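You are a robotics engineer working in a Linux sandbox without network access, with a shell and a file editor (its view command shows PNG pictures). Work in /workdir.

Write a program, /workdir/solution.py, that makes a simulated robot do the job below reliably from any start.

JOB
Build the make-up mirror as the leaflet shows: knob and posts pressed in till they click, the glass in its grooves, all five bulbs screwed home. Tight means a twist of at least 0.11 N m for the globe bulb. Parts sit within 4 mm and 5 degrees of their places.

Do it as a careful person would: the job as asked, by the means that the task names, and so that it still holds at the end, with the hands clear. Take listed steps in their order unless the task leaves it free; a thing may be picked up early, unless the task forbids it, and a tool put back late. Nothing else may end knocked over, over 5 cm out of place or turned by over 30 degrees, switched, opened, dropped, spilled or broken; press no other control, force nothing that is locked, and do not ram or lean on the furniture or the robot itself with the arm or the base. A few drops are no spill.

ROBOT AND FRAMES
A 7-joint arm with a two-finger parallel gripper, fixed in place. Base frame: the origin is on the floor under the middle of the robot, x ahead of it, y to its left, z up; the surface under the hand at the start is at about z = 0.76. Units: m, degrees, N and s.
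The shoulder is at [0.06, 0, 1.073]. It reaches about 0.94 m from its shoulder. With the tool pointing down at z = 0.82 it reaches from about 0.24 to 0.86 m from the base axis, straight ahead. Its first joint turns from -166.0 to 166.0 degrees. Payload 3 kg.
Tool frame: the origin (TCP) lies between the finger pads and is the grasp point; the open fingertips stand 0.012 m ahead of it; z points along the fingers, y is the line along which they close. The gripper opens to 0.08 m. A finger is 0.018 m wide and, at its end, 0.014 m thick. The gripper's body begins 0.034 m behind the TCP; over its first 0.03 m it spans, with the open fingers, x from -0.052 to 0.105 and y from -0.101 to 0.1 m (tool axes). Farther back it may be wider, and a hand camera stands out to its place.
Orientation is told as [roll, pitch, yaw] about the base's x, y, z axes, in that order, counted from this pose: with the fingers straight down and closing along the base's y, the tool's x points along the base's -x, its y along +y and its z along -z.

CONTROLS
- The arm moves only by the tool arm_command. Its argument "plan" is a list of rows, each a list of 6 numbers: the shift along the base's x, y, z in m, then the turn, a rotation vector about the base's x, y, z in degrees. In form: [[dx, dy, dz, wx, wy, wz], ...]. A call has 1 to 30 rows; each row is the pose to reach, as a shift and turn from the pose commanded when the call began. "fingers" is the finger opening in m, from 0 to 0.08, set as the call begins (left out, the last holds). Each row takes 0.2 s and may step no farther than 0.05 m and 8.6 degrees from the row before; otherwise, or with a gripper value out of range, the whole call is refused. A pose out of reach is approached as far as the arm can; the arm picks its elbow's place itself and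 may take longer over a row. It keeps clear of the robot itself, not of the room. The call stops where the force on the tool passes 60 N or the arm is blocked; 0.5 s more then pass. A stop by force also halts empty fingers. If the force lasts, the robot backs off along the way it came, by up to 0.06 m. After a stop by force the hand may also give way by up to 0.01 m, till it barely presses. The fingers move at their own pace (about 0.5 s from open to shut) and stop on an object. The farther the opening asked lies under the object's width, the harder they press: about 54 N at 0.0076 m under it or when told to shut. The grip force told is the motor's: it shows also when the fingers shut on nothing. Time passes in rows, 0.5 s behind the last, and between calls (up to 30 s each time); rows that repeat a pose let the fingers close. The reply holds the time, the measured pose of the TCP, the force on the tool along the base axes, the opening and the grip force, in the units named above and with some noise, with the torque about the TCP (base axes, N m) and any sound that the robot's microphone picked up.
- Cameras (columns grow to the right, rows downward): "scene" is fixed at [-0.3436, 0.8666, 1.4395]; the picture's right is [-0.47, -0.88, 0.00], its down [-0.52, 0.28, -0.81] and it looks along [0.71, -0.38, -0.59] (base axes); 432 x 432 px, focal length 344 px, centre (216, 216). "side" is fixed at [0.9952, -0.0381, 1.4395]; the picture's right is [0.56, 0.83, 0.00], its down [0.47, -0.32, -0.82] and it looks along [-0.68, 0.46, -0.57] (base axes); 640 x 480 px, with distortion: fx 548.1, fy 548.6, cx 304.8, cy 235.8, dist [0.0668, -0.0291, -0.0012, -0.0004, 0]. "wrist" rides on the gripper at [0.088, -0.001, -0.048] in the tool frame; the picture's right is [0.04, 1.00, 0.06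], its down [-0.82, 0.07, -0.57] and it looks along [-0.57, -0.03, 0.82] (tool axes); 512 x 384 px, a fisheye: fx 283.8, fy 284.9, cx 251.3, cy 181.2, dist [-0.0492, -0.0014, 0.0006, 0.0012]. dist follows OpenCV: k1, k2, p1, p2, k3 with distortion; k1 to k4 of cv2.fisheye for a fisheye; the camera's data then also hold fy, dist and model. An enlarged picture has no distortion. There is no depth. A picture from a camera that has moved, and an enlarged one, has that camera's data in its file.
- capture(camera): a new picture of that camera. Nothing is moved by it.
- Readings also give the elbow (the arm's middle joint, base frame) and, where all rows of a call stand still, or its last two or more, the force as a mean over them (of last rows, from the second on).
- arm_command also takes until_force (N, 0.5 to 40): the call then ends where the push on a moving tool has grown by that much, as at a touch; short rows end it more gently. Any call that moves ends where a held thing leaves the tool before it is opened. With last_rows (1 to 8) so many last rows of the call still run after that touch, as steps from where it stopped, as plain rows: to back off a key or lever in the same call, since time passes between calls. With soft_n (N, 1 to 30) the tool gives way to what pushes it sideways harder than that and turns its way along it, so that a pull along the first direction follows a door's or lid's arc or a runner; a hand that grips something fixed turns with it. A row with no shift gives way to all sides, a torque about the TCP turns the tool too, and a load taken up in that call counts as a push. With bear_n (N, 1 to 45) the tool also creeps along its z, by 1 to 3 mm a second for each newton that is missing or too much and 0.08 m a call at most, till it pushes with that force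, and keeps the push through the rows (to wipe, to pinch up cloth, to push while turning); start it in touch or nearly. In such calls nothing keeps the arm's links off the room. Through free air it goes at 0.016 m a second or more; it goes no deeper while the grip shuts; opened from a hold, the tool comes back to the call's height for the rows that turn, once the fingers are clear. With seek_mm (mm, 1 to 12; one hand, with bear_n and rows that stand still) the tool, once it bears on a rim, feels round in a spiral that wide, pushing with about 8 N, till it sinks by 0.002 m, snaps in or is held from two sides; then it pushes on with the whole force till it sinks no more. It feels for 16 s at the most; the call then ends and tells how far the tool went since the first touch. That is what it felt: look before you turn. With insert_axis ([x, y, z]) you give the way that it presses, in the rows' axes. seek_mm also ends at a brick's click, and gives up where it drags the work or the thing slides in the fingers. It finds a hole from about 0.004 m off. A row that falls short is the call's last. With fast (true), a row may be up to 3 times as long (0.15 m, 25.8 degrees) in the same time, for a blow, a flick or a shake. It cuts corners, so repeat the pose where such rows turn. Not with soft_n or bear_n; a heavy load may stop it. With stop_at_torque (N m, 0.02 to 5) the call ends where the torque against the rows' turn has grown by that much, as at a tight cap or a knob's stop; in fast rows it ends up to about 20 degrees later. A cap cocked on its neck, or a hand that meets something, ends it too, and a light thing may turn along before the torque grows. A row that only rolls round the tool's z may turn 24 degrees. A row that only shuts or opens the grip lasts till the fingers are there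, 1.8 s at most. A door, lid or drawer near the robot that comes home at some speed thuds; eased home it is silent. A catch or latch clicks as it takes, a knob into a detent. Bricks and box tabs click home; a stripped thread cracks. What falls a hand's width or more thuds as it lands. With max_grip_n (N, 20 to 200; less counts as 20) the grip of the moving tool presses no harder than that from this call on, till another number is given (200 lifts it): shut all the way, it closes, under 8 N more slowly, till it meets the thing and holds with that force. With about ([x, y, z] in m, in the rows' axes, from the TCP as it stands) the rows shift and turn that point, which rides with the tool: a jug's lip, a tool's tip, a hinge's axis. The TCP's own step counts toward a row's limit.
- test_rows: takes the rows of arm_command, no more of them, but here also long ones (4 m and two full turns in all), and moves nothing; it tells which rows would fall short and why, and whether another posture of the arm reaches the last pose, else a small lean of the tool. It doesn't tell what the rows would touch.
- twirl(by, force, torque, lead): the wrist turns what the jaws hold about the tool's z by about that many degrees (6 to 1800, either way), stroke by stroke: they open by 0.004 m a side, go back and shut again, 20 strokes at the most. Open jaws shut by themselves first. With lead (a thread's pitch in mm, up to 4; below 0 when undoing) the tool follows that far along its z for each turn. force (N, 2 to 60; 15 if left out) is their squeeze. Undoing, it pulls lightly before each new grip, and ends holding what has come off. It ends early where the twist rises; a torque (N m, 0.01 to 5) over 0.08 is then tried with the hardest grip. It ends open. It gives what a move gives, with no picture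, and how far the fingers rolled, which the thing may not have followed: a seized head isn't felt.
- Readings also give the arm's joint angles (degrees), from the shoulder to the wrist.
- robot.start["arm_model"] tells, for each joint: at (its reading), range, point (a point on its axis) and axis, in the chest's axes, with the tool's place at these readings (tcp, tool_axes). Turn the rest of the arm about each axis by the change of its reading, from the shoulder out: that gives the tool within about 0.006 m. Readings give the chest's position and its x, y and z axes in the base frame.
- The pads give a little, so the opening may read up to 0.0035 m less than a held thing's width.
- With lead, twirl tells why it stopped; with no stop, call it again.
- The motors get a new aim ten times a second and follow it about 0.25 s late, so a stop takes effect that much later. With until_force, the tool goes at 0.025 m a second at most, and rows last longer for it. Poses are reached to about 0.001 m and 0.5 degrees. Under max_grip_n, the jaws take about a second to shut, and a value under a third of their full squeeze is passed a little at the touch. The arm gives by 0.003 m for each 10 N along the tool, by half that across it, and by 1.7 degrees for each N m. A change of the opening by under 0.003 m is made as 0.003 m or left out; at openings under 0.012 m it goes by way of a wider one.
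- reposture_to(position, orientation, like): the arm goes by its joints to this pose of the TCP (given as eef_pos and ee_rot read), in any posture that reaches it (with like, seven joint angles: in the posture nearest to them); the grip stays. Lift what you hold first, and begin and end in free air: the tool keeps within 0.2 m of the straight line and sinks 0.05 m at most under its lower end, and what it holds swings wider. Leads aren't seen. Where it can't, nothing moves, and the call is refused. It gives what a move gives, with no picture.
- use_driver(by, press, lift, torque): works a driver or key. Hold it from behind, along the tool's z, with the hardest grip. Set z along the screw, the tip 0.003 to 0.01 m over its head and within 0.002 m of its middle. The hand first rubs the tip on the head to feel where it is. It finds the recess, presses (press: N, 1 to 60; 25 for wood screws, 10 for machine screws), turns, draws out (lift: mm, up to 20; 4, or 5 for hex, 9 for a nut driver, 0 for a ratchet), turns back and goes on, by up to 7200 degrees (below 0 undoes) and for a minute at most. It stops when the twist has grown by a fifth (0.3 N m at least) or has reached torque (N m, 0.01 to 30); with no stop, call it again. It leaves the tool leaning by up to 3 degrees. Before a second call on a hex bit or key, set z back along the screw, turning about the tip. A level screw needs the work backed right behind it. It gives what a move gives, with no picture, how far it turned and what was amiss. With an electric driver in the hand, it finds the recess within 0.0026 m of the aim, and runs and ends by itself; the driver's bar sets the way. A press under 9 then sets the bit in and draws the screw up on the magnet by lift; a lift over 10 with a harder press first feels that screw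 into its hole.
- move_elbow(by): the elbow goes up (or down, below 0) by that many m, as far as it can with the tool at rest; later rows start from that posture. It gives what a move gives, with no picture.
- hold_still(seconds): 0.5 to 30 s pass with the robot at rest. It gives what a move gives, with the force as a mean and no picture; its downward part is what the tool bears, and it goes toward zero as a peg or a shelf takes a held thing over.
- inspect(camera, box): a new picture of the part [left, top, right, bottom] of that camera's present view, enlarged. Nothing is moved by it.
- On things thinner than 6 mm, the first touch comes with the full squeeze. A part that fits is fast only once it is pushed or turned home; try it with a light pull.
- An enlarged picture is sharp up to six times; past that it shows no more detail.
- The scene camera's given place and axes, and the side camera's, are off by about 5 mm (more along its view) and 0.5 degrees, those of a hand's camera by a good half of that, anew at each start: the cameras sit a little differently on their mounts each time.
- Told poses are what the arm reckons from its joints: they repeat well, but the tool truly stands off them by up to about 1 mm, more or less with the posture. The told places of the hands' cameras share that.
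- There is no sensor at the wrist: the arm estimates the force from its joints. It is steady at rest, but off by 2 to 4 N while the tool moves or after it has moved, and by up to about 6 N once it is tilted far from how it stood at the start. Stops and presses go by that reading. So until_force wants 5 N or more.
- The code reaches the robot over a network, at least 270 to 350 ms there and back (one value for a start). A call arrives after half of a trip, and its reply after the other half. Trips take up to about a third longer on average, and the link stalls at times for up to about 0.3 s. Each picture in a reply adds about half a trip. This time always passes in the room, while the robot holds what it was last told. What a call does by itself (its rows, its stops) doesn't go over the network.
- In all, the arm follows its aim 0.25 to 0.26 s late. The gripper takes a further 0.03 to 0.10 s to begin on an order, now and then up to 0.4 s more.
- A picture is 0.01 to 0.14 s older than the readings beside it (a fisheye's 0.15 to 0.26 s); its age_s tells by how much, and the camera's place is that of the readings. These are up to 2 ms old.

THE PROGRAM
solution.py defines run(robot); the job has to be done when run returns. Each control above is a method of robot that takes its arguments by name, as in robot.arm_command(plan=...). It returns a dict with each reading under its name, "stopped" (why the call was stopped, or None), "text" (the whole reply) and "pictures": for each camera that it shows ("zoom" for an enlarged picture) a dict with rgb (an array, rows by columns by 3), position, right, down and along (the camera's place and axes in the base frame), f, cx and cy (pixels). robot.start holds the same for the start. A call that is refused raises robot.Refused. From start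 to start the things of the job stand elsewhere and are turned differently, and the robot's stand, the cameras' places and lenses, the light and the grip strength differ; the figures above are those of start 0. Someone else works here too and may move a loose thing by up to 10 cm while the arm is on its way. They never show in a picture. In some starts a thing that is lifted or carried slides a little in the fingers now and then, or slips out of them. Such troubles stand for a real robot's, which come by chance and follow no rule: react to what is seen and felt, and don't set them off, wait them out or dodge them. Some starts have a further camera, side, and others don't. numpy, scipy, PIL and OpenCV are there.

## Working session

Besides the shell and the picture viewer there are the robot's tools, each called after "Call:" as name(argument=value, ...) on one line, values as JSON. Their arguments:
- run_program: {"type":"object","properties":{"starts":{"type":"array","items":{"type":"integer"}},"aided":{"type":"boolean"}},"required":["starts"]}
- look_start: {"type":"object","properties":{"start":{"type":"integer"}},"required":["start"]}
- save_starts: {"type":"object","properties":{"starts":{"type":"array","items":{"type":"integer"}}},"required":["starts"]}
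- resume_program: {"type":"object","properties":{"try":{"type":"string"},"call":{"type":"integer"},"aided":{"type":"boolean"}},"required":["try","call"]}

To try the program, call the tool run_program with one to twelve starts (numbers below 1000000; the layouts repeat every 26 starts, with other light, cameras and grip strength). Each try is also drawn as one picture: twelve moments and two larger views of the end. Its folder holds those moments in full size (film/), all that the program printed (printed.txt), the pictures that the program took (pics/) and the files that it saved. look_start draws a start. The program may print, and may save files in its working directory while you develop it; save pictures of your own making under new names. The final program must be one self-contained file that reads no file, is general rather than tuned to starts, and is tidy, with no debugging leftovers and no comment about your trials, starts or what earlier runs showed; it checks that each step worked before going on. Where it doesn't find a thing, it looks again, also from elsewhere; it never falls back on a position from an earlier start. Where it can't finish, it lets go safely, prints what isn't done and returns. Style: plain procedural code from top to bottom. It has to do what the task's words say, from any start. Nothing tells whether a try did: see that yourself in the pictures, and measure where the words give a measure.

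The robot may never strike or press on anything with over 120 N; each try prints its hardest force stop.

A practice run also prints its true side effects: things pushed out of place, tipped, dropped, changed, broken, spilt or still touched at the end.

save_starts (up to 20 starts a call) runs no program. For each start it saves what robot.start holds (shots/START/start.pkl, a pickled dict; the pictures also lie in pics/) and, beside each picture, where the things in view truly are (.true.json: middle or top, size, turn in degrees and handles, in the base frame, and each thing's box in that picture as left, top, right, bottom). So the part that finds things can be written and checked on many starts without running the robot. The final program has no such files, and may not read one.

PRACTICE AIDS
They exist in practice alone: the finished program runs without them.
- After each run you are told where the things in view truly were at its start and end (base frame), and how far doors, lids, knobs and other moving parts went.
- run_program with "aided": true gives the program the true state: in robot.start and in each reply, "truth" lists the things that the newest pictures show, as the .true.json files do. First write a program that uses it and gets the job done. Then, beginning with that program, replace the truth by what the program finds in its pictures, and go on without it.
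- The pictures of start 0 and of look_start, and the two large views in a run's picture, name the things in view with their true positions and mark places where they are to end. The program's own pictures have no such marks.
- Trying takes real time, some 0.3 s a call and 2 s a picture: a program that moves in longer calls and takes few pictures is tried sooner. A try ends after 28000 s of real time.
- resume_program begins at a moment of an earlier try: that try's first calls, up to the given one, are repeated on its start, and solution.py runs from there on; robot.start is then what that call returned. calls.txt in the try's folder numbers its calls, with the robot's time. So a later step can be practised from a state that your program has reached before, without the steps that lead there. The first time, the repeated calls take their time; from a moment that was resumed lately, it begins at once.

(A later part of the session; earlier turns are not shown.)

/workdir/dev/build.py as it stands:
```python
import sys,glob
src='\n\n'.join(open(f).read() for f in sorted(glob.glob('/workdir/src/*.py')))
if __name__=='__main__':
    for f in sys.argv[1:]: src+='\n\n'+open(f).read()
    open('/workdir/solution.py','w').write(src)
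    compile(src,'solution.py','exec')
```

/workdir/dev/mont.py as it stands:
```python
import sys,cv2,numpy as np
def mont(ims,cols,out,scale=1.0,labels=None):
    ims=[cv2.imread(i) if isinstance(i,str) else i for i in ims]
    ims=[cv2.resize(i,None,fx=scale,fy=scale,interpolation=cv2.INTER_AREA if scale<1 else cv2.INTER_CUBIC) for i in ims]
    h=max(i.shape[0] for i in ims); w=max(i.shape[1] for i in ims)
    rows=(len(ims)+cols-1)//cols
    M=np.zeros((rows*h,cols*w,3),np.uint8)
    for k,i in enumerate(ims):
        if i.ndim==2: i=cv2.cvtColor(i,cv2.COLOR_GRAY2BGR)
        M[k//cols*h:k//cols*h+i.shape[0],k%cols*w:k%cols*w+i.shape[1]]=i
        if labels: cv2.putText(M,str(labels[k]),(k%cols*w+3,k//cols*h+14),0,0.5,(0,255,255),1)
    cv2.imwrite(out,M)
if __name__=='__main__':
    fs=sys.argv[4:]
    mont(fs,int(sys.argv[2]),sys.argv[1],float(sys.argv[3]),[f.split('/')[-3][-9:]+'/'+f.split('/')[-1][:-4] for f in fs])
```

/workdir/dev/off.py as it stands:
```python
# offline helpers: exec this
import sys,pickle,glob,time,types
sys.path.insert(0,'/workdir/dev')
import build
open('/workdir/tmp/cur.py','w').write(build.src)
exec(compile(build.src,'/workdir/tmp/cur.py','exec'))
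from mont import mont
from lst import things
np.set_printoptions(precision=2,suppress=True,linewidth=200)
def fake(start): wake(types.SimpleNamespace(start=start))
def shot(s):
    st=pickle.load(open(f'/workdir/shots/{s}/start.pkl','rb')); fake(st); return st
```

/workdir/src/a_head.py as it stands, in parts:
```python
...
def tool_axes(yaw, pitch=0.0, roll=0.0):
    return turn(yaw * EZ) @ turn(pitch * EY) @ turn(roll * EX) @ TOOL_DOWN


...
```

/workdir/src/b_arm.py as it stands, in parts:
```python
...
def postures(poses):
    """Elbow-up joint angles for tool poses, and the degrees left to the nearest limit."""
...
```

View /workdir/tmp/a.png

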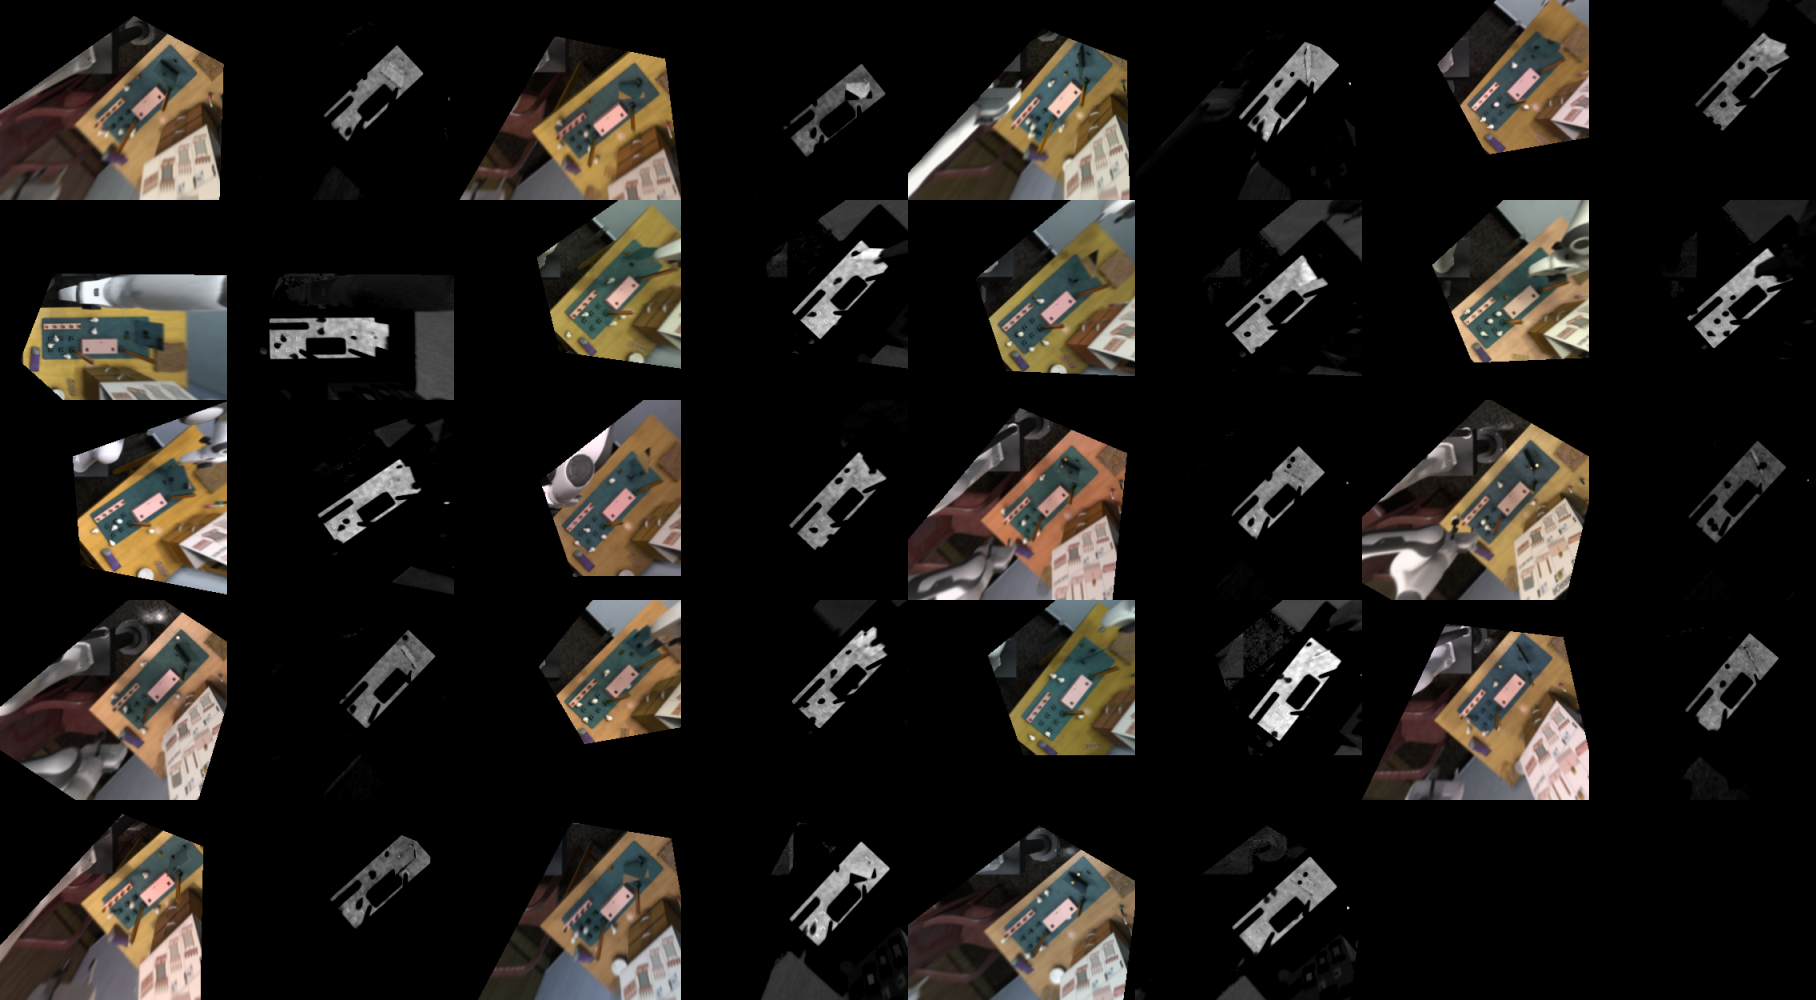

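```bash
cd /workdir; python3 - <<'EOF'
exec(open('dev/off.py').read())
np.set_printoptions(precision=0,suppress=True,linewidth=200)
st=shot(0)
for r,z in((.54,.99),(.62,.99),(.75,.99),(.42,.78),(.55,.78),(.7,.78),(.8,.78)):
    print('r',r,'z',z,'cols azimuth off radial 0,30..180')
    for phi in (20,35,50,60,72,90):
        if z<.9 and phi>50: continue
        P=[(np.array([.06+r,0,z]),tool_axes(az,-phi)) for az in range(0,181,30)]
        a,s=postures(P); print('  ',phi,s,a[:,5])
EOF
```

```text
r 0.54 z 0.99 cols azimuth off radial 0,30..180
   20 [33. 36. 42. 49. 57. 52. 29.] [21. 27. 41. 54. 66. 74. 77.]
   35 [25. 33. 40. 52. 65. 50. 29.] [-3. 18. 42. 62. 79. 92. 96.]
   50 [ 5. 34. 39. 54. 67. 50. 29.] [-28.  23.  49.  73.  93. 109. 116.]
   60 [-12.  33.  39.  56.  62.  41.  29.] [-45.  32.  57.  80. 101. 120. 129.]
   72 [-32.  29.  39.  58.  57.  30.   9.] [-65.  46.  67.  89. 111. 133. 148.]
   90 [-57.  26.  40.  61.  51.  13. -99.] [-90.  71.  84. 101. 123. 150. 164.]
r 0.62 z 0.99 cols azimuth off radial 0,30..180
   20 [49. 52. 58. 67. 64. 54. 29.] [25. 31. 44. 58. 71. 81. 84.]
   35 [34. 47. 55. 69. 54. 38. 29.] [  1.  18.  43.  65.  85. 101. 107.]
   50 [ 10.  48.  54.  69.  45.  13. -99.] [-23.  19.  48.  74.  99. 123. 139.]
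   60 [ -6.  48.  54.  67.  38. -99. -99.] [-39.  27.  54.  80. 107. 139. 146.]
   72 [-24.  39.  54.  65.  31. -99. -99.] [-57.  40.  63.  88. 116. 145. 154.]
   90 [-47.  30.  54.  59.  22. -99. -99.] [-80.  64.  78.  99. 127. 151. 164.]
r 0.75 z 0.99 cols azimuth off radial 0,30..180
   20 [ 59.  56.  48.  33.   8. -99. -99.] [ 36.  41.  55.  72.  93. 100. 100.]
   35 [ 45.  57.  54.  31. -99. -99. -99.] [ 12.  24.  49.  76. 101. 108. 111.]
   50 [ 22.  44.  57.  28. -99. -99. -99.] [-11.  11.  48.  82. 104. 116. 119.]
   60 [  7.  40.  57.  26. -99. -99. -99.] [-26.   7.  50.  86. 106. 119. 137.]
   72 [ -9.  50.  58.  22. -99. -99. -99.] [-42.  17.  55.  91. 121. 138. 147.]
   90 [-30.  39.  54.  17. -99. -99. -99.] [-63.  44.  67.  98. 126. 145. 153.]
r 0.42 z 0.78 cols azimuth off radial 0,30..180
   20 [11. 15. 26. 28. 32. 35. 29.] [-22. -18.   8.  22.  32.  38.  41.]
   35 [-16.  -8.  28.  32.  40.  42.  29.] [-49. -41.  24.  37.  49.  58.  61.]
   50 [-41.  24.  28.  37.  48.  40.  29.] [-74.  38.  42.  53.  66.  76.  80.]
r 0.55 z 0.78 cols azimuth off radial 0,30..180
   20 [25. 32. 45. 51. 57. 49. 29.] [-8. -1. 15. 30. 43. 51. 54.]
   35 [ 1. 12. 47. 55. 60. 46. 29.] [-32. -21.  18.  41.  59.  71.  76.]
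   50 [-22.   0.  49.  60.  53.  45.  29.] [-55. -33.  31.  55.  75.  92.  98.]
r 0.7 z 0.78 cols azimuth off radial 0,30..180
   20 [43. 49. 51. 48. 41. 30. 25.] [10. 16. 30. 46. 61. 73. 78.]
   35 [ 20.  31.  49.  45.  25. -99. -99.] [-13.  -2.  27.  54.  79. 101.  99.]
   50 [ -2.  17.  45.  39. -99. -99. -99.] [-35. -16.  30.  64. 103. 106. 110.]
r 0.8 z 0.78 cols azimuth off radial 0,30..180
   20 [ 38.  37.  26. -99. -99. -99. -99.] [25. 31. 46. 72. 80. 79. 82.]
   35 [ 34.  37.  32. -99. -99. -99. -99.] [ 1. 13. 40. 78. 81. 90. 93.]
   50 [ 13.  28.  31. -99. -99. -99. -99.] [-20.  -1.  39.  83.  88. 100. 104.]
```

```bash
cd /workdir && ls -la . src dev runs | head -100
```

```text
.:
total 48
drwxr-xr-x  9 agent agent 4096 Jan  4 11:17 .
drwxr-xr-x 22 root  root  4096 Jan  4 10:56 ..
drwxr-xr-x  2 agent agent 4096 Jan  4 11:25 dev
drwxr-xr-x  2 agent agent 4096 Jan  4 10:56 pics
drwxr-xr-x 10 agent agent 4096 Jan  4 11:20 runs
drwxr-xr-x 21 agent agent 4096 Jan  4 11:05 shots
-rw-r--r--  1 agent agent 4729 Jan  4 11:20 solution.py
drwxr-xr-x  2 agent agent 4096 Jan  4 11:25 src
drwxr-xr-x  3 agent agent 4096 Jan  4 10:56 start0
drwxr-xr-x  2 agent agent 4096 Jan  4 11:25 tmp

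dev:
total 44
drwxr-xr-x 2 agent agent 4096 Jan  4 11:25 .
drwxr-xr-x 9 agent agent 4096 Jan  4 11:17 ..
-rw-r--r-- 1 agent agent  261 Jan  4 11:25 build.py
-rw-r--r-- 1 agent agent 4741 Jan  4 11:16 eng.py
-rw-r--r-- 1 agent agent 2684 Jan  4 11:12 lib0.py
-rw-r--r-- 1 agent agent 1267 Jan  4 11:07 lst.py
-rw-r--r-- 1 agent agent 1343 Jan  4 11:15 m1.py
-rw-r--r-- 1 agent agent 2460 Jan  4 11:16 m2.py
-rw-r--r-- 1 agent agent  851 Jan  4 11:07 mont.py
-rw-r--r-- 1 agent agent  474 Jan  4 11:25 off.py

runs:
total 40
drwxr-xr-x 10 agent agent 4096 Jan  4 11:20 .
drwxr-xr-x  9 agent agent 4096 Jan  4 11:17 ..
drwxr-xr-x  4 agent agent 4096 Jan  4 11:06 002_start0
drwxr-xr-x  4 agent agent 4096 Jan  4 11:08 003_start0
drwxr-xr-x  4 agent agent 4096 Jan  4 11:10 004_start0
drwxr-xr-x  4 agent agent 4096 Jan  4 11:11 005_start0
drwxr-xr-x  4 agent agent 4096 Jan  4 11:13 006_start0
drwxr-xr-x  4 agent agent 4096 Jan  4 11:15 007_start0
drwxr-xr-x  4 agent agent 4096 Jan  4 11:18 008_start0
drwxr-xr-x  4 agent agent 4096 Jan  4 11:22 009_start0

src:
total 28
drwxr-xr-x 2 agent agent 4096 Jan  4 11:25 .
drwxr-xr-x 9 agent agent 4096 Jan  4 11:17 ..
-rw-r--r-- 1 agent agent 2092 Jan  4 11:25 a_head.py
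-rw-r--r-- 1 agent agent 4608 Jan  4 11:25 b_arm.py
-rw-r--r-- 1 agent agent 4601 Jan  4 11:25 c_cam.py
```

```bash
cd /workdir && cat src/a_head.py src/b_arm.py src/c_cam.py
```

```text
"""Builds the make-up mirror: knob, two posts, glass, bulb rail and five bulbs.

A pose is a pair (position in m, 3 x 3 matrix of axes) in the base frame. The drawings of
the parts are in mm; they are scaled by the kit's size, which is measured on the mirror base.
"""
import cv2
import numpy as np
from scipy import ndimage, signal
from scipy.spatial.transform import Rotation

MM = 0.001
EX, EY, EZ = np.eye(3)
LEVEL = np.eye(3)
TOOL_DOWN = np.diag([-1.0, 1.0, -1.0])

ARM = {}    # the robot, its last readings and what it holds
KIT = {}    # the kit's size and the surroundings
PLACE = {}  # the last seen pose of each part, by name


# ------------------------------------------------------------------ geometry

def unit(vector):
    return vector / np.maximum(np.linalg.norm(vector, axis=-1, keepdims=True), 1e-12)


def length(vector):
    return float(np.linalg.norm(vector))


def turn(vector):
    """The matrix of a rotation vector in degrees."""
    return cv2.Rodrigues(np.radians(np.asarray(vector, float)))[0]


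def turn_of(matrix):
    return Rotation.from_matrix(matrix).as_rotvec(degrees=True)


def swing(start, end):
    """The shortest rotation vector that takes one direction to another."""
    across = np.cross(start, end)
    return unit(across) * np.degrees(np.arctan2(length(across), start @ end))


def heading(vector):
    return np.degrees(np.arctan2(vector[..., 1], vector[..., 0]))


def wrapped(angle, low=-180.0):
    return (angle - low) % 360 + low


def compose(outer, inner):
    return outer[0] + outer[1] @ inner[0], outer[1] @ inner[1]


def inverse(pose):
    return -pose[1].T @ pose[0], pose[1].T


def shifted(pose, shift):
    return pose[0] + shift, pose[1]


def on_part(pose, points):
    """Points of a part's drawing, in the base frame."""
    return pose[0] + np.asarray(points, float) @ pose[1].T * (KIT['scale'] * MM)


def tool_axes(yaw, pitch=0.0, roll=0.0):
    return turn(yaw * EZ) @ turn(pitch * EY) @ turn(roll * EX) @ TOOL_DOWN


def grid(*ranges):
    return np.stack(np.meshgrid(*ranges, indexing='ij'), axis=-1).astype(float)
# ------------------------------------------------------------------ arm

def note(reply, aim=None):
    """Keeps a reply's readings. Tells whether the call ran to its end."""
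    roll, pitch, yaw = reply['ee_rot']
    pose = np.array(reply['eef_pos']), tool_axes(yaw, pitch, roll)
    whole = not reply['stopped'] and 'out of reach' not in reply['text']
    ARM.update(pose=pose, aim=pose, width=reply['width'], force=np.array(reply['ft_force']),
               torque=np.array(reply['ft_torque']), joints=np.array(reply['joint angles']))
    ARM['heard'] += str(reply.get('heard', ''))
    if aim is not None and whole:
        error = pose[0] - aim[0]
        twist = turn_of(pose[1] @ aim[1].T)
        loaded = length(ARM['force']) > 8
        share = 0.0 if loaded else 0.3 if length(error) < 1.5 * MM and length(twist) < 1 else 1.0
        ARM['aim'] = aim[0] + share * error, turn(share * twist) @ aim[1]
    return whole


def as_rows(poses):
    position, axes = ARM['aim']
    return [np.r_[p - position, turn_of(r @ axes.T)].tolist() for p, r in poses]


def follow(poses, **options):
    for first in range(0, len(poses), 20):
        part = poses[first:first + 20]
        if not note(ARM['robot'].arm_command(plan=as_rows(part), **options), part[-1]):
            return False
    return True


def set_fingers(width, squeeze=200):
    follow([ARM['aim']], fingers=float(width), max_grip_n=squeeze)


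def linkage(angles):
    """The joints' points and axes and the tool's pose, for rows of joint angles."""
    model = ARM['model']
    axes, shift = np.tile(LEVEL, (len(angles), 1, 1)), np.tile(ARM['chest'], (len(angles), 1))
    points, spins = [], []
    for joint in range(7):
        points.append(axes @ model['point'][joint] + shift)
        spins.append(axes @ model['axis'][joint])
        change = angles[:, joint, None] - model['at'][joint]
        step = Rotation.from_rotvec(spins[-1] * change, degrees=True).as_matrix()
        axes, shift = step @ axes, np.einsum('nij,nj->ni', step, shift - points[-1]) + points[-1]
    return (np.stack(points, 1), np.stack(spins, 1),
            axes @ model['tcp'] + shift, axes @ model['tool_axes'].T)


def postures(poses):
    """Elbow-up joint angles for tool poses, and the degrees left to the nearest limit."""
    positions, axes = (np.array(part) for part in zip(*poses))
    angles = np.tile([0.0, 15, 0, 115, 0, 50, 0], (len(poses), 1))
    angles[:, 0] = heading(positions - ARM['shoulder'])
    upright = axes @ TOOL_DOWN
    yaw = np.degrees(np.arctan2(upright[:, 1, 0] - upright[:, 0, 1],
                                upright[:, 0, 0] + upright[:, 1, 1]))
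    angles[:, 6] = wrapped(angles[:, 0] - yaw, -225)
    for _ in range(25):
        points, spins, tcp, tool = linkage(angles)
        error = np.hstack([positions - tcp, 0.3 * np.radians(turn_of(axes @ tool.swapaxes(1, 2)))])
        effect = np.concatenate([np.cross(spins, tcp[:, None] - points), 0.3 * spins], axis=2)
        damped = effect.swapaxes(1, 2) @ effect + 2e-4 * np.eye(6)
        change = np.degrees(effect @ np.linalg.solve(damped, error[..., None]))[..., 0]
        angles += change / np.maximum(1, np.abs(change).max(1, keepdims=True) / 15)
    low, high = ARM['model']['range'].T.copy()
    low[3] = 34  # the elbow is straight a little below this
    slack = np.minimum(angles - low, high - angles).min(1)
    return angles, np.where(np.abs(error).max(1) < MM, slack, -99)


def path(start, end, step=0.04, eased=True):
    """Poses along a straight line, rolling the way round that the last joint allows."""
    angles = postures([start, end])[0]
    if start is ARM['aim']:
        angles[0] = ARM['joints']
    sweep = wrapped(heading(end[0] - ARM['shoulder']) - heading(start[0] - ARM['shoulder']))
    lean = swing(start[1][:, 2], end[1][:, 2])
    roll = turn_of((turn(lean) @ start[1]).T @ end[1])[2]
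    roll = wrapped(roll, angles[1, 6] - angles[0, 6] - sweep - 180)
    rows = max(length(end[0] - start[0]) / step, np.hypot(length(lean), roll) / 8)
    count = max(1, int(np.ceil(rows * (1.5 if eased else 1))))
    shares = np.arange(1, count + 1) / count
    if eased:
        shares = shares ** 2 * (3 - 2 * shares)
    return [(start[0] + s * (end[0] - start[0]), turn(s * lean) @ start[1] @ turn(s * roll * EZ))
            for s in shares]


def glide(pose, step=0.04):
    return follow(path(ARM['aim'], pose, step))


def creep(pose, step=0.004, force=6):
    """Goes slowly toward a pose. Tells whether it got there without touching anything."""
    return follow(path(ARM['aim'], pose, step, eased=False), until_force=force)
# ------------------------------------------------------------------ cameras

def hand_blocks(width):
    """The fingers and the hand as boxes in the tool frame: middle and half sizes in mm."""
    half = width / MM / 2
    blocks = [block for side in (-1, 1) for block in (
        ([0, side * (half + 7.2), 2.5], [9.2, 7.2, 9.2]),
        ([0, side * (half + 14.5), -10], [10, 5, 4]),
        ([0, side * (half + 19), -24], [10.5, 6.5, 10]))]
    blocks += [([0, 0, -46], [23, 101, 12]), ([0, 0, -82], [31, 103, 24]),
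               ([-41, 0, -64], [12, 18, 19]),
               (ARM['camera'][0] / MM + [8, 0, -14], [19, 22, 17]), ([56, 0, -80], [26, 8, 14])]
    return np.array(blocks, float)


def make_view(picture, on_hand=True):
    left, _, right = np.linalg.svd(np.array([picture[k] for k in ('right', 'down', 'along')]).T)
    position, axes = ARM['pose']
    blocks = hand_blocks(ARM['width'])[:7] * MM if on_hand else []
    return {'rgb': picture['rgb'], 'tone': np.sqrt(picture['rgb'].astype(np.float32) + 8),
            'told': (np.array(picture['position']), left @ right), 'on_hand': on_hand,
            'focal': np.array([picture['f'], picture.get('fy', picture['f'])]),
            'centre': np.array([picture['cx'], picture['cy']]) - 0.5,
            'model': picture.get('model'), 'dist': picture.get('dist'),
            'screens': [(position + axes @ middle, axes, half + 0.5 * MM) for middle, half in blocks]}


def eye_of(view):
    """The camera's pose, with the error of the hand camera's mount taken out."""
    mount = ARM['mount'] * view['on_hand']
    return compose(view['told'], (mount[:3] * MM, turn(mount[3:])))


def lens_gain(view, square):
    terms = {'fisheye': 4, 'radial': 2}.get(view['model'], 0)
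    return 1 + sum(view['dist'][k] * square ** (k + 1) for k in range(terms))


def project(view, points):
    eye, axes = eye_of(view)
    local = (points - eye) @ axes
    off_axis = np.hypot(local[..., 0], local[..., 1]) + 1e-12
    if view['model'] == 'fisheye':
        spread = np.arctan2(off_axis, local[..., 2])
    else:
        spread = np.minimum(off_axis / np.maximum(local[..., 2], 1e-6), 1.6 if view['model'] else 1e3)
    gain = spread * lens_gain(view, spread ** 2) / off_axis
    return local[..., :2] * gain[..., None] * view['focal'] + view['centre']


def in_picture(view, pixels, border=3):
    return np.all((pixels >= border) & (pixels < np.array(view['rgb'].shape[1::-1]) - 1 - border), -1)


def sample(image, pixels):
    return cv2.remap(image, pixels.astype(np.float32), None, cv2.INTER_LINEAR,
                     borderMode=cv2.BORDER_REPLICATE)


def in_sight(view, points, screens=()):
    """Which points lie in the picture, hidden neither by the hand nor by the given boxes."""
    eye = eye_of(view)[0]
    seen = in_picture(view, project(view, points))
    for middle, axes, half in [*view['screens'], *screens]:
        start, way = (eye - middle) @ axes, (points - eye) @ axes + 1e-12
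        near, far = (-half - start) / way, (half - start) / way
        enters, leaves = np.minimum(near, far).max(-1), np.maximum(near, far).min(-1)
        seen &= ~((enters < leaves) & (enters < 1) & (leaves > 0))
    return seen


def wide_view(camera='wrist'):
    return make_view(ARM['robot'].capture(camera=camera)['pictures'][camera], camera == 'wrist')


def close_view(point, radius):
    """An enlarged picture of the hand camera round a point."""
    lens = dict(ARM['lens'], told=compose(ARM['pose'], ARM['camera']))
    size = np.array(lens['rgb'].shape[1::-1])
    half = np.clip(lens['focal'][0] * np.arctan(radius / length(point - eye_of(lens)[0])), 30, 170)
    middle = np.clip(project(lens, point), half, size - half)
    box = [int(value) for value in np.r_[middle - half, middle + half]]
    return make_view(ARM['robot'].inspect(camera='wrist', box=box)['pictures']['zoom'])


def wake(robot):
    """Takes in the robot's state at the start."""
    start = robot.start
    for table in (ARM, KIT, PLACE):
        table.clear()
    model = {key: np.array(value, float) for key, value in start['arm_model'].items()}
    chest = np.array(start['chest position'])
    ARM.update(robot=robot, model=model, chest=chest, shoulder=chest + model['point'][0],
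               mount=np.zeros(6), heard='', held=None)
    KIT.update(scale=1.0, room=None, fitted=set())
    note(start)
    picture = start['pictures']['wrist']
    told = np.array(picture['position']), np.array([picture[k] for k in ('right', 'down', 'along')]).T
    ARM['camera'] = compose(inverse(ARM['pose']), told)
    ARM['lens'] = make_view(picture)
```

```bash
cd /workdir && cat dev/eng.py dev/off.py dev/build.py dev/mont.py; cat dev/m2.py
```

```text
exec(open('/workdir/src/a_head.py').read())
import pickle,sys
sys.path.insert(0,'/workdir/dev')
from mont import mont
np.set_printoptions(precision=3,suppress=True,linewidth=200)
def make_view(pic,hand=True):
    u,_,vt=np.linalg.svd(np.array([pic['right'],pic['down'],pic['along']]).T)
    return dict(img=np.sqrt(pic['rgb'].astype(np.float32)+8),rgb=pic['rgb'],pos=np.array(pic['position']),axes=u@vt,f=np.array([pic['f'],pic.get('fy',pic['f'])]),c=np.array([pic['cx'],pic['cy']])-0.5,dist=pic.get('dist'),model=pic.get('model'),hand=hand)
def eye_of(v):
    m=ARM['mount']
    return v['pos']+v['axes']@m[:3]*MM, v['axes']@turn(m[3:])
def project(v,P):
    eye,ax=eye_of(v); q=(P-eye)@ax
    if v['model']=='fisheye':
        r=np.hypot(q[...,0],q[...,1])+1e-12; th=np.arctan2(r,q[...,2]); k=v['dist']; t=th*th
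        g=th*(1+t*(k[0]+t*(k[1]+t*(k[2]+t*k[3]))))/r
    else: g=1/np.maximum(q[...,2],1e-6)
    return q[...,:2]*g[...,None]*v['f']+v['c']
def sample(v,uv,key='img'):
    return cv2.remap(v[key],uv.astype(np.float32),None,cv2.INTER_LINEAR)
def line(a,b,n):
    t=((np.arange(n)+.5)/n)[:,None]; a=np.array(a,float); b=np.array(b,float)
    return np.hstack([a+t*(b-a),np.tile(unit(b-a),(n,1))])
def rect(x,y,z,hx,hy,n,m,inset=0.):
    return np.vstack([line([x-hx+inset,y+s*hy,z],[x+hx-inset,y+s*hy,z],n) for s in(-1,1)]+[line([x+s*hx,y-hy+inset,z],[x+s*hx,y+hy-inset,z],m) for s in(-1,1)])
def ring(c,r,n,axis=EZ):
    a=unit(np.cross(axis,[0.6,0.8,0.013])); b=np.cross(axis,a); t=np.arange(n)[:,None]*2*np.pi/n
    return np.hstack([np.array(c)+r*(np.cos(t)*a+np.sin(t)*b),np.cos(t)*b-np.sin(t)*a])
def placed(E,o,R,s):
    return np.hstack([o+E[:,:3]@R.T*s*MM,E[:,3:]@R.T])
def find_edges(v,E,reach):
    P,T=E[:,:3],E[:,3:]
    uv=project(v,P); t=unit(project(v,P+T*1e-4)-uv); n=t[:,::-1]*[-1,1]
    eye,_=eye_of(v); side=unit(np.cross(T,P-eye)); px=np.abs(((project(v,P+side*MM)-uv)*n).sum(1))+1e-6
    H,W=v['img'].shape[:2]
    ok=(uv[:,0]>3)&(uv[:,0]<W-4)&(uv[:,1]>3)&(uv[:,1]<H-4)
    span=np.maximum(reach*px,2.0); K=int(min(60,np.ceil(np.median(span)*2)))
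    off=np.linspace(-1,1,2*K+1)[None,:]*span[:,None]
    g=0
    for a in(-1.5,0,1.5):
        c=uv[:,None]+off[...,None]*n[:,None]+a*t[:,None]
        g=g+cv2.remap(v['img'],(c+0.8*n[:,None]).astype(np.float32),None,cv2.INTER_CUBIC,borderMode=cv2.BORDER_REPLICATE)-cv2.remap(v['img'],(c-0.8*n[:,None]).astype(np.float32),None,cv2.INTER_CUBIC,borderMode=cv2.BORDER_REPLICATE)
    g=np.linalg.norm(g,axis=2)/3
    pk=(g[:,1:-1]>=g[:,:-2])&(g[:,1:-1]>g[:,2:])
    sc=pk*(g[:,1:-1]/(g[:,1:-1]+1.0))*np.exp(-np.linspace(-1,1,2*K+1)[1:-1]**2)
    k=sc.argmax(1)+1; i=np.arange(len(P)); a,b,c=g[i,k-1],g[i,k],g[i,k+1]
    d=off[i,k]+np.clip(0.5*(a-c)/np.minimum(a-2*b+c,-1e-6),-1,1)*span/K
    w=ok*(sc.max(1)>0)*np.clip((b-0.25)/0.6,0,1)
    return uv+d[:,None]*n,n/px[:,None],w,ok
def fit(views,model,p0,sig,reaches,mount=False):
    p0=np.array(p0,float); sig=np.array(sig,float); k=len(p0)
    if mount: p=np.r_[p0,ARM['mount']]; p0=np.r_[p0,np.zeros(6)]; sig=np.r_[sig,3,3,4,.3,.3,.3]
    else: p=p0.copy()
    for reach in reaches:
        F=[find_edges(v,model(p[:k],eye_of(v)[0]),reach) for v in views]
        def res(p):
            if mount: ARM['mount']=p[k:]
            return np.concatenate([((project(v,model(p[:k],eye_of(v)[0])[:,:3])-f[0])*f[1]).sum(1)[f[2]>0] for v,f in zip(views,F)])
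        w0=np.concatenate([f[2][f[2]>0] for f in F])
        r=res(p); J=np.array([(res(p+np.eye(len(p))[i]*sig[i]*1e-3)-r)*1e3 for i in range(len(p))]).T
        d=np.zeros(len(p))
        for it in range(6):
            e=r+J@d; w=w0/(1+(e/(reach*0.3))**2)/0.5**2
            d=np.linalg.solve(J.T@(J*w[:,None])+np.eye(len(p)),-J.T@(w*r)-(p-p0)/sig)
        p=p+d*sig; e=res(p)
    return p[:k],np.sqrt((w*e*e).sum()/w.sum()),F
def draw(v,E,F=None,scale=1):
    im=cv2.resize(np.ascontiguousarray(v['rgb'][...,::-1]),None,fx=scale,fy=scale,interpolation=cv2.INTER_CUBIC)
    for u in np.nan_to_num(project(v,E[:,:3])):
        if abs(u).max()<3000: cv2.circle(im,tuple(int(x) for x in ((u+.5)*scale-.5)*16),12,(0,255,0),-1,cv2.LINE_AA,4)
    return im
def rectify(v,o,a,b,n,m):
    I,J=np.meshgrid(np.arange(n)-n/2+.5,np.arange(m)-m/2+.5)
    return sample(v,project(v,o+I[...,None]*a+J[...,None]*b),'rgb')[...,::-1].copy()
def outline(eye,hx,hy,top,r,n,m):
    E=rect(0,0,0,hx-r,hy-r,n,m,3); out=np.abs(E[:,[4,3,5]])*np.sign(E[:,:3])
    facing=((eye-E[:,:3])*out).sum(1)>r
    E[:,2]=np.where(facing,0,top-r)
    nn=unit(np.cross(E[:,3:],E[:,:3]-eye)); E[:,:3]+=r*np.where(facing[:,None],out,nn*np.sign((nn*out).sum(1))[:,None])
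    return E
def ball(eye,c,r,n):
    d=np.linalg.norm(eye-c); a=(eye-c)/d
    return ring(c+a*r*r/d,r*np.sqrt(1-(r/d)**2),n,a)
# offline helpers: exec this
import sys,pickle,glob,time,types
sys.path.insert(0,'/workdir/dev')
import build
open('/workdir/tmp/cur.py','w').write(build.src)
exec(compile(build.src,'/workdir/tmp/cur.py','exec'))
from mont import mont
from lst import things
np.set_printoptions(precision=2,suppress=True,linewidth=200)
def fake(start): wake(types.SimpleNamespace(start=start))
def shot(s):
    st=pickle.load(open(f'/workdir/shots/{s}/start.pkl','rb')); fake(st); return st
import sys,glob
src='\n\n'.join(open(f).read() for f in sorted(glob.glob('/workdir/src/*.py')))
if __name__=='__main__':
    for f in sys.argv[1:]: src+='\n\n'+open(f).read()
    open('/workdir/solution.py','w').write(src)
    compile(src,'solution.py','exec')
import sys,cv2,numpy as np
def mont(ims,cols,out,scale=1.0,labels=None):
    ims=[cv2.imread(i) if isinstance(i,str) else i for i in ims]
    ims=[cv2.resize(i,None,fx=scale,fy=scale,interpolation=cv2.INTER_AREA if scale<1 else cv2.INTER_CUBIC) for i in ims]
    h=max(i.shape[0] for i in ims); w=max(i.shape[1] for i in ims)
    rows=(len(ims)+cols-1)//cols
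    M=np.zeros((rows*h,cols*w,3),np.uint8)
    for k,i in enumerate(ims):
        if i.ndim==2: i=cv2.cvtColor(i,cv2.COLOR_GRAY2BGR)
        M[k//cols*h:k//cols*h+i.shape[0],k%cols*w:k%cols*w+i.shape[1]]=i
        if labels: cv2.putText(M,str(labels[k]),(k%cols*w+3,k//cols*h+14),0,0.5,(0,255,255),1)
    cv2.imwrite(out,M)
if __name__=='__main__':
    fs=sys.argv[4:]
    mont(fs,int(sys.argv[2]),sys.argv[1],float(sys.argv[3]),[f.split('/')[-3][-9:]+'/'+f.split('/')[-1][:-4] for f in fs])
exec(open('dev/eng.py').read())
out,T=pickle.load(open('runs/007_start0/set.pkl','rb'))
V=[make_view(p) for t,p in out]
_,ARM['mount']=pickle.load(open('tmp/cal0.pkl','rb'))
sel=lambda *n:[v for v,(t,_) in zip(V,out) if t in n]
ims=[]
def go(vs,m,names,p,sig,show,first=(3,2,1.5,1)):
    sig=np.array(sig,float)
    p,e,F=fit(vs,m,p,sig,first)
    p,e,F=fit(vs,m,p,sig,[0.8,0.6,0.5,0.4,0.4]); print(dict(zip(names.split(),p.round(2).tolist())),round(e,3))
    for i in show: ims.append(draw(vs[i],m(p,eye_of(vs[i])[0]))[56:456,56:456])
def loc(p,eye):
    o=p[:3]*MM; R=turn([0,0,p[3]]); return o,R,(eye-o)@R/MM
def rail(p,eye):
    o,R,e=loc(p,eye); hx,hy,top,r,dx,zs,ro,ri,r2,z2=p[4:]
    return placed(np.vstack([outline(e,hx,hy,top,r,80,12)]+[ring([k*dx,0,z],rr,40) for k in range(-2,3) for z,rr in((zs,ro),(zs,ri),(z2,r2))]),o,R,1)
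go(sel('rail','sock','sock2'),rail,'x y z yaw hx hy top r dx zs ro ri r2 z2',[411,241.6,766,-47,130.5,17.5,23,1.5,58,36,10,7,6,35],[2,2,1,1,2,2,2,.5,2,1,1,1,1,1],[0,1,2,8],(4,4,3,2,1.5,1))
def holder(p,eye):
    o,R,e=loc(p,eye); h,top,ri,r2,z2=p[4:]
    return placed(np.vstack([outline(e,h,h,top,0.01,12,12),rect(0,0,top,h,h,12,12),ring([0,0,top],ri,40),ring([0,0,top-z2],r2,40)]),o,R,1)
c=np.array([338.5,525.6,766])+turn([0,0,-47])@[255.5,-47,0]
go(sel('holder'),holder,'x y z yaw h top ri r2 z2',[*c,-47,13.5,13,7,6,1],[3,3,1,1,1,2,1,1,.5],[0,1])
def post(p,eye):
    o,R,e=loc(p,eye); hx,hy,g,c,cz,wx,wz=p[4:]
    E=[rect(0,s*(hy+g)/2,155-k*cz,hx-(1-k)*c,(hy-g)/2-(1-k)*c,12,5,.5) for s in(-1,1) for k in(0,1)]+[rect(0,0,155-wz,wx,g,5,5)]+[line([a*hx,b,120],[a*hx,b,152],12) for a in(-1,1) for b in(-hy,hy,-g,g)]
    return placed(np.vstack(E),o,R,1)
go(sel('post'),post,'x y z yaw hx hy g c cz wx wz',[482,420.6,766,-47,9.45,11.35,2.5,1.4,2.4,3.8,2.4],[1,1,1,1,.2,.2,.5,.5,.5,.5,1],[0,1,2],(2,1.5,1))
def bulb(p,eye):
    c=p[:3]*MM; a=turn([0,0,p[3]])@turn([0,p[4],0])@-EZ; r,n0,n1,l1,rc,l2=p[5:]*MM
    sd=unit(np.cross(a,eye-c))
    E=[ball(eye,c,r,60)]+[line(c+a*.015+s*sd*n0,c+a*l1+s*sd*n1,10) for s in(-1,1)]+[line(c+a*l1+s*sd*rc,c+a*l2+s*sd*rc,10) for s in(-1,1)]+[ring(c+a*l1,n1,30,a),ring(c+a*l2,rc*.6,20,a)]
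    return np.vstack(E)
go(sel('bulb'),bulb,'x y z yaw tilt r n0 n1 l1 rc l2',[555.5,174.5,777,77-180,82,17,9,8,25,5.6,38],[3,3,2,10,5,1,1,1,2,1,1],[0,1,2],(5,4,3,2,1.5,1))
go(sel('bulbup'),lambda p,e:ball(e,p[:3]*MM,p[3]*MM,60),'x y z r',[531,252,806,17],[3,3,3,1],[])
mont(ims,4,'tmp/a.png',1.1)
```

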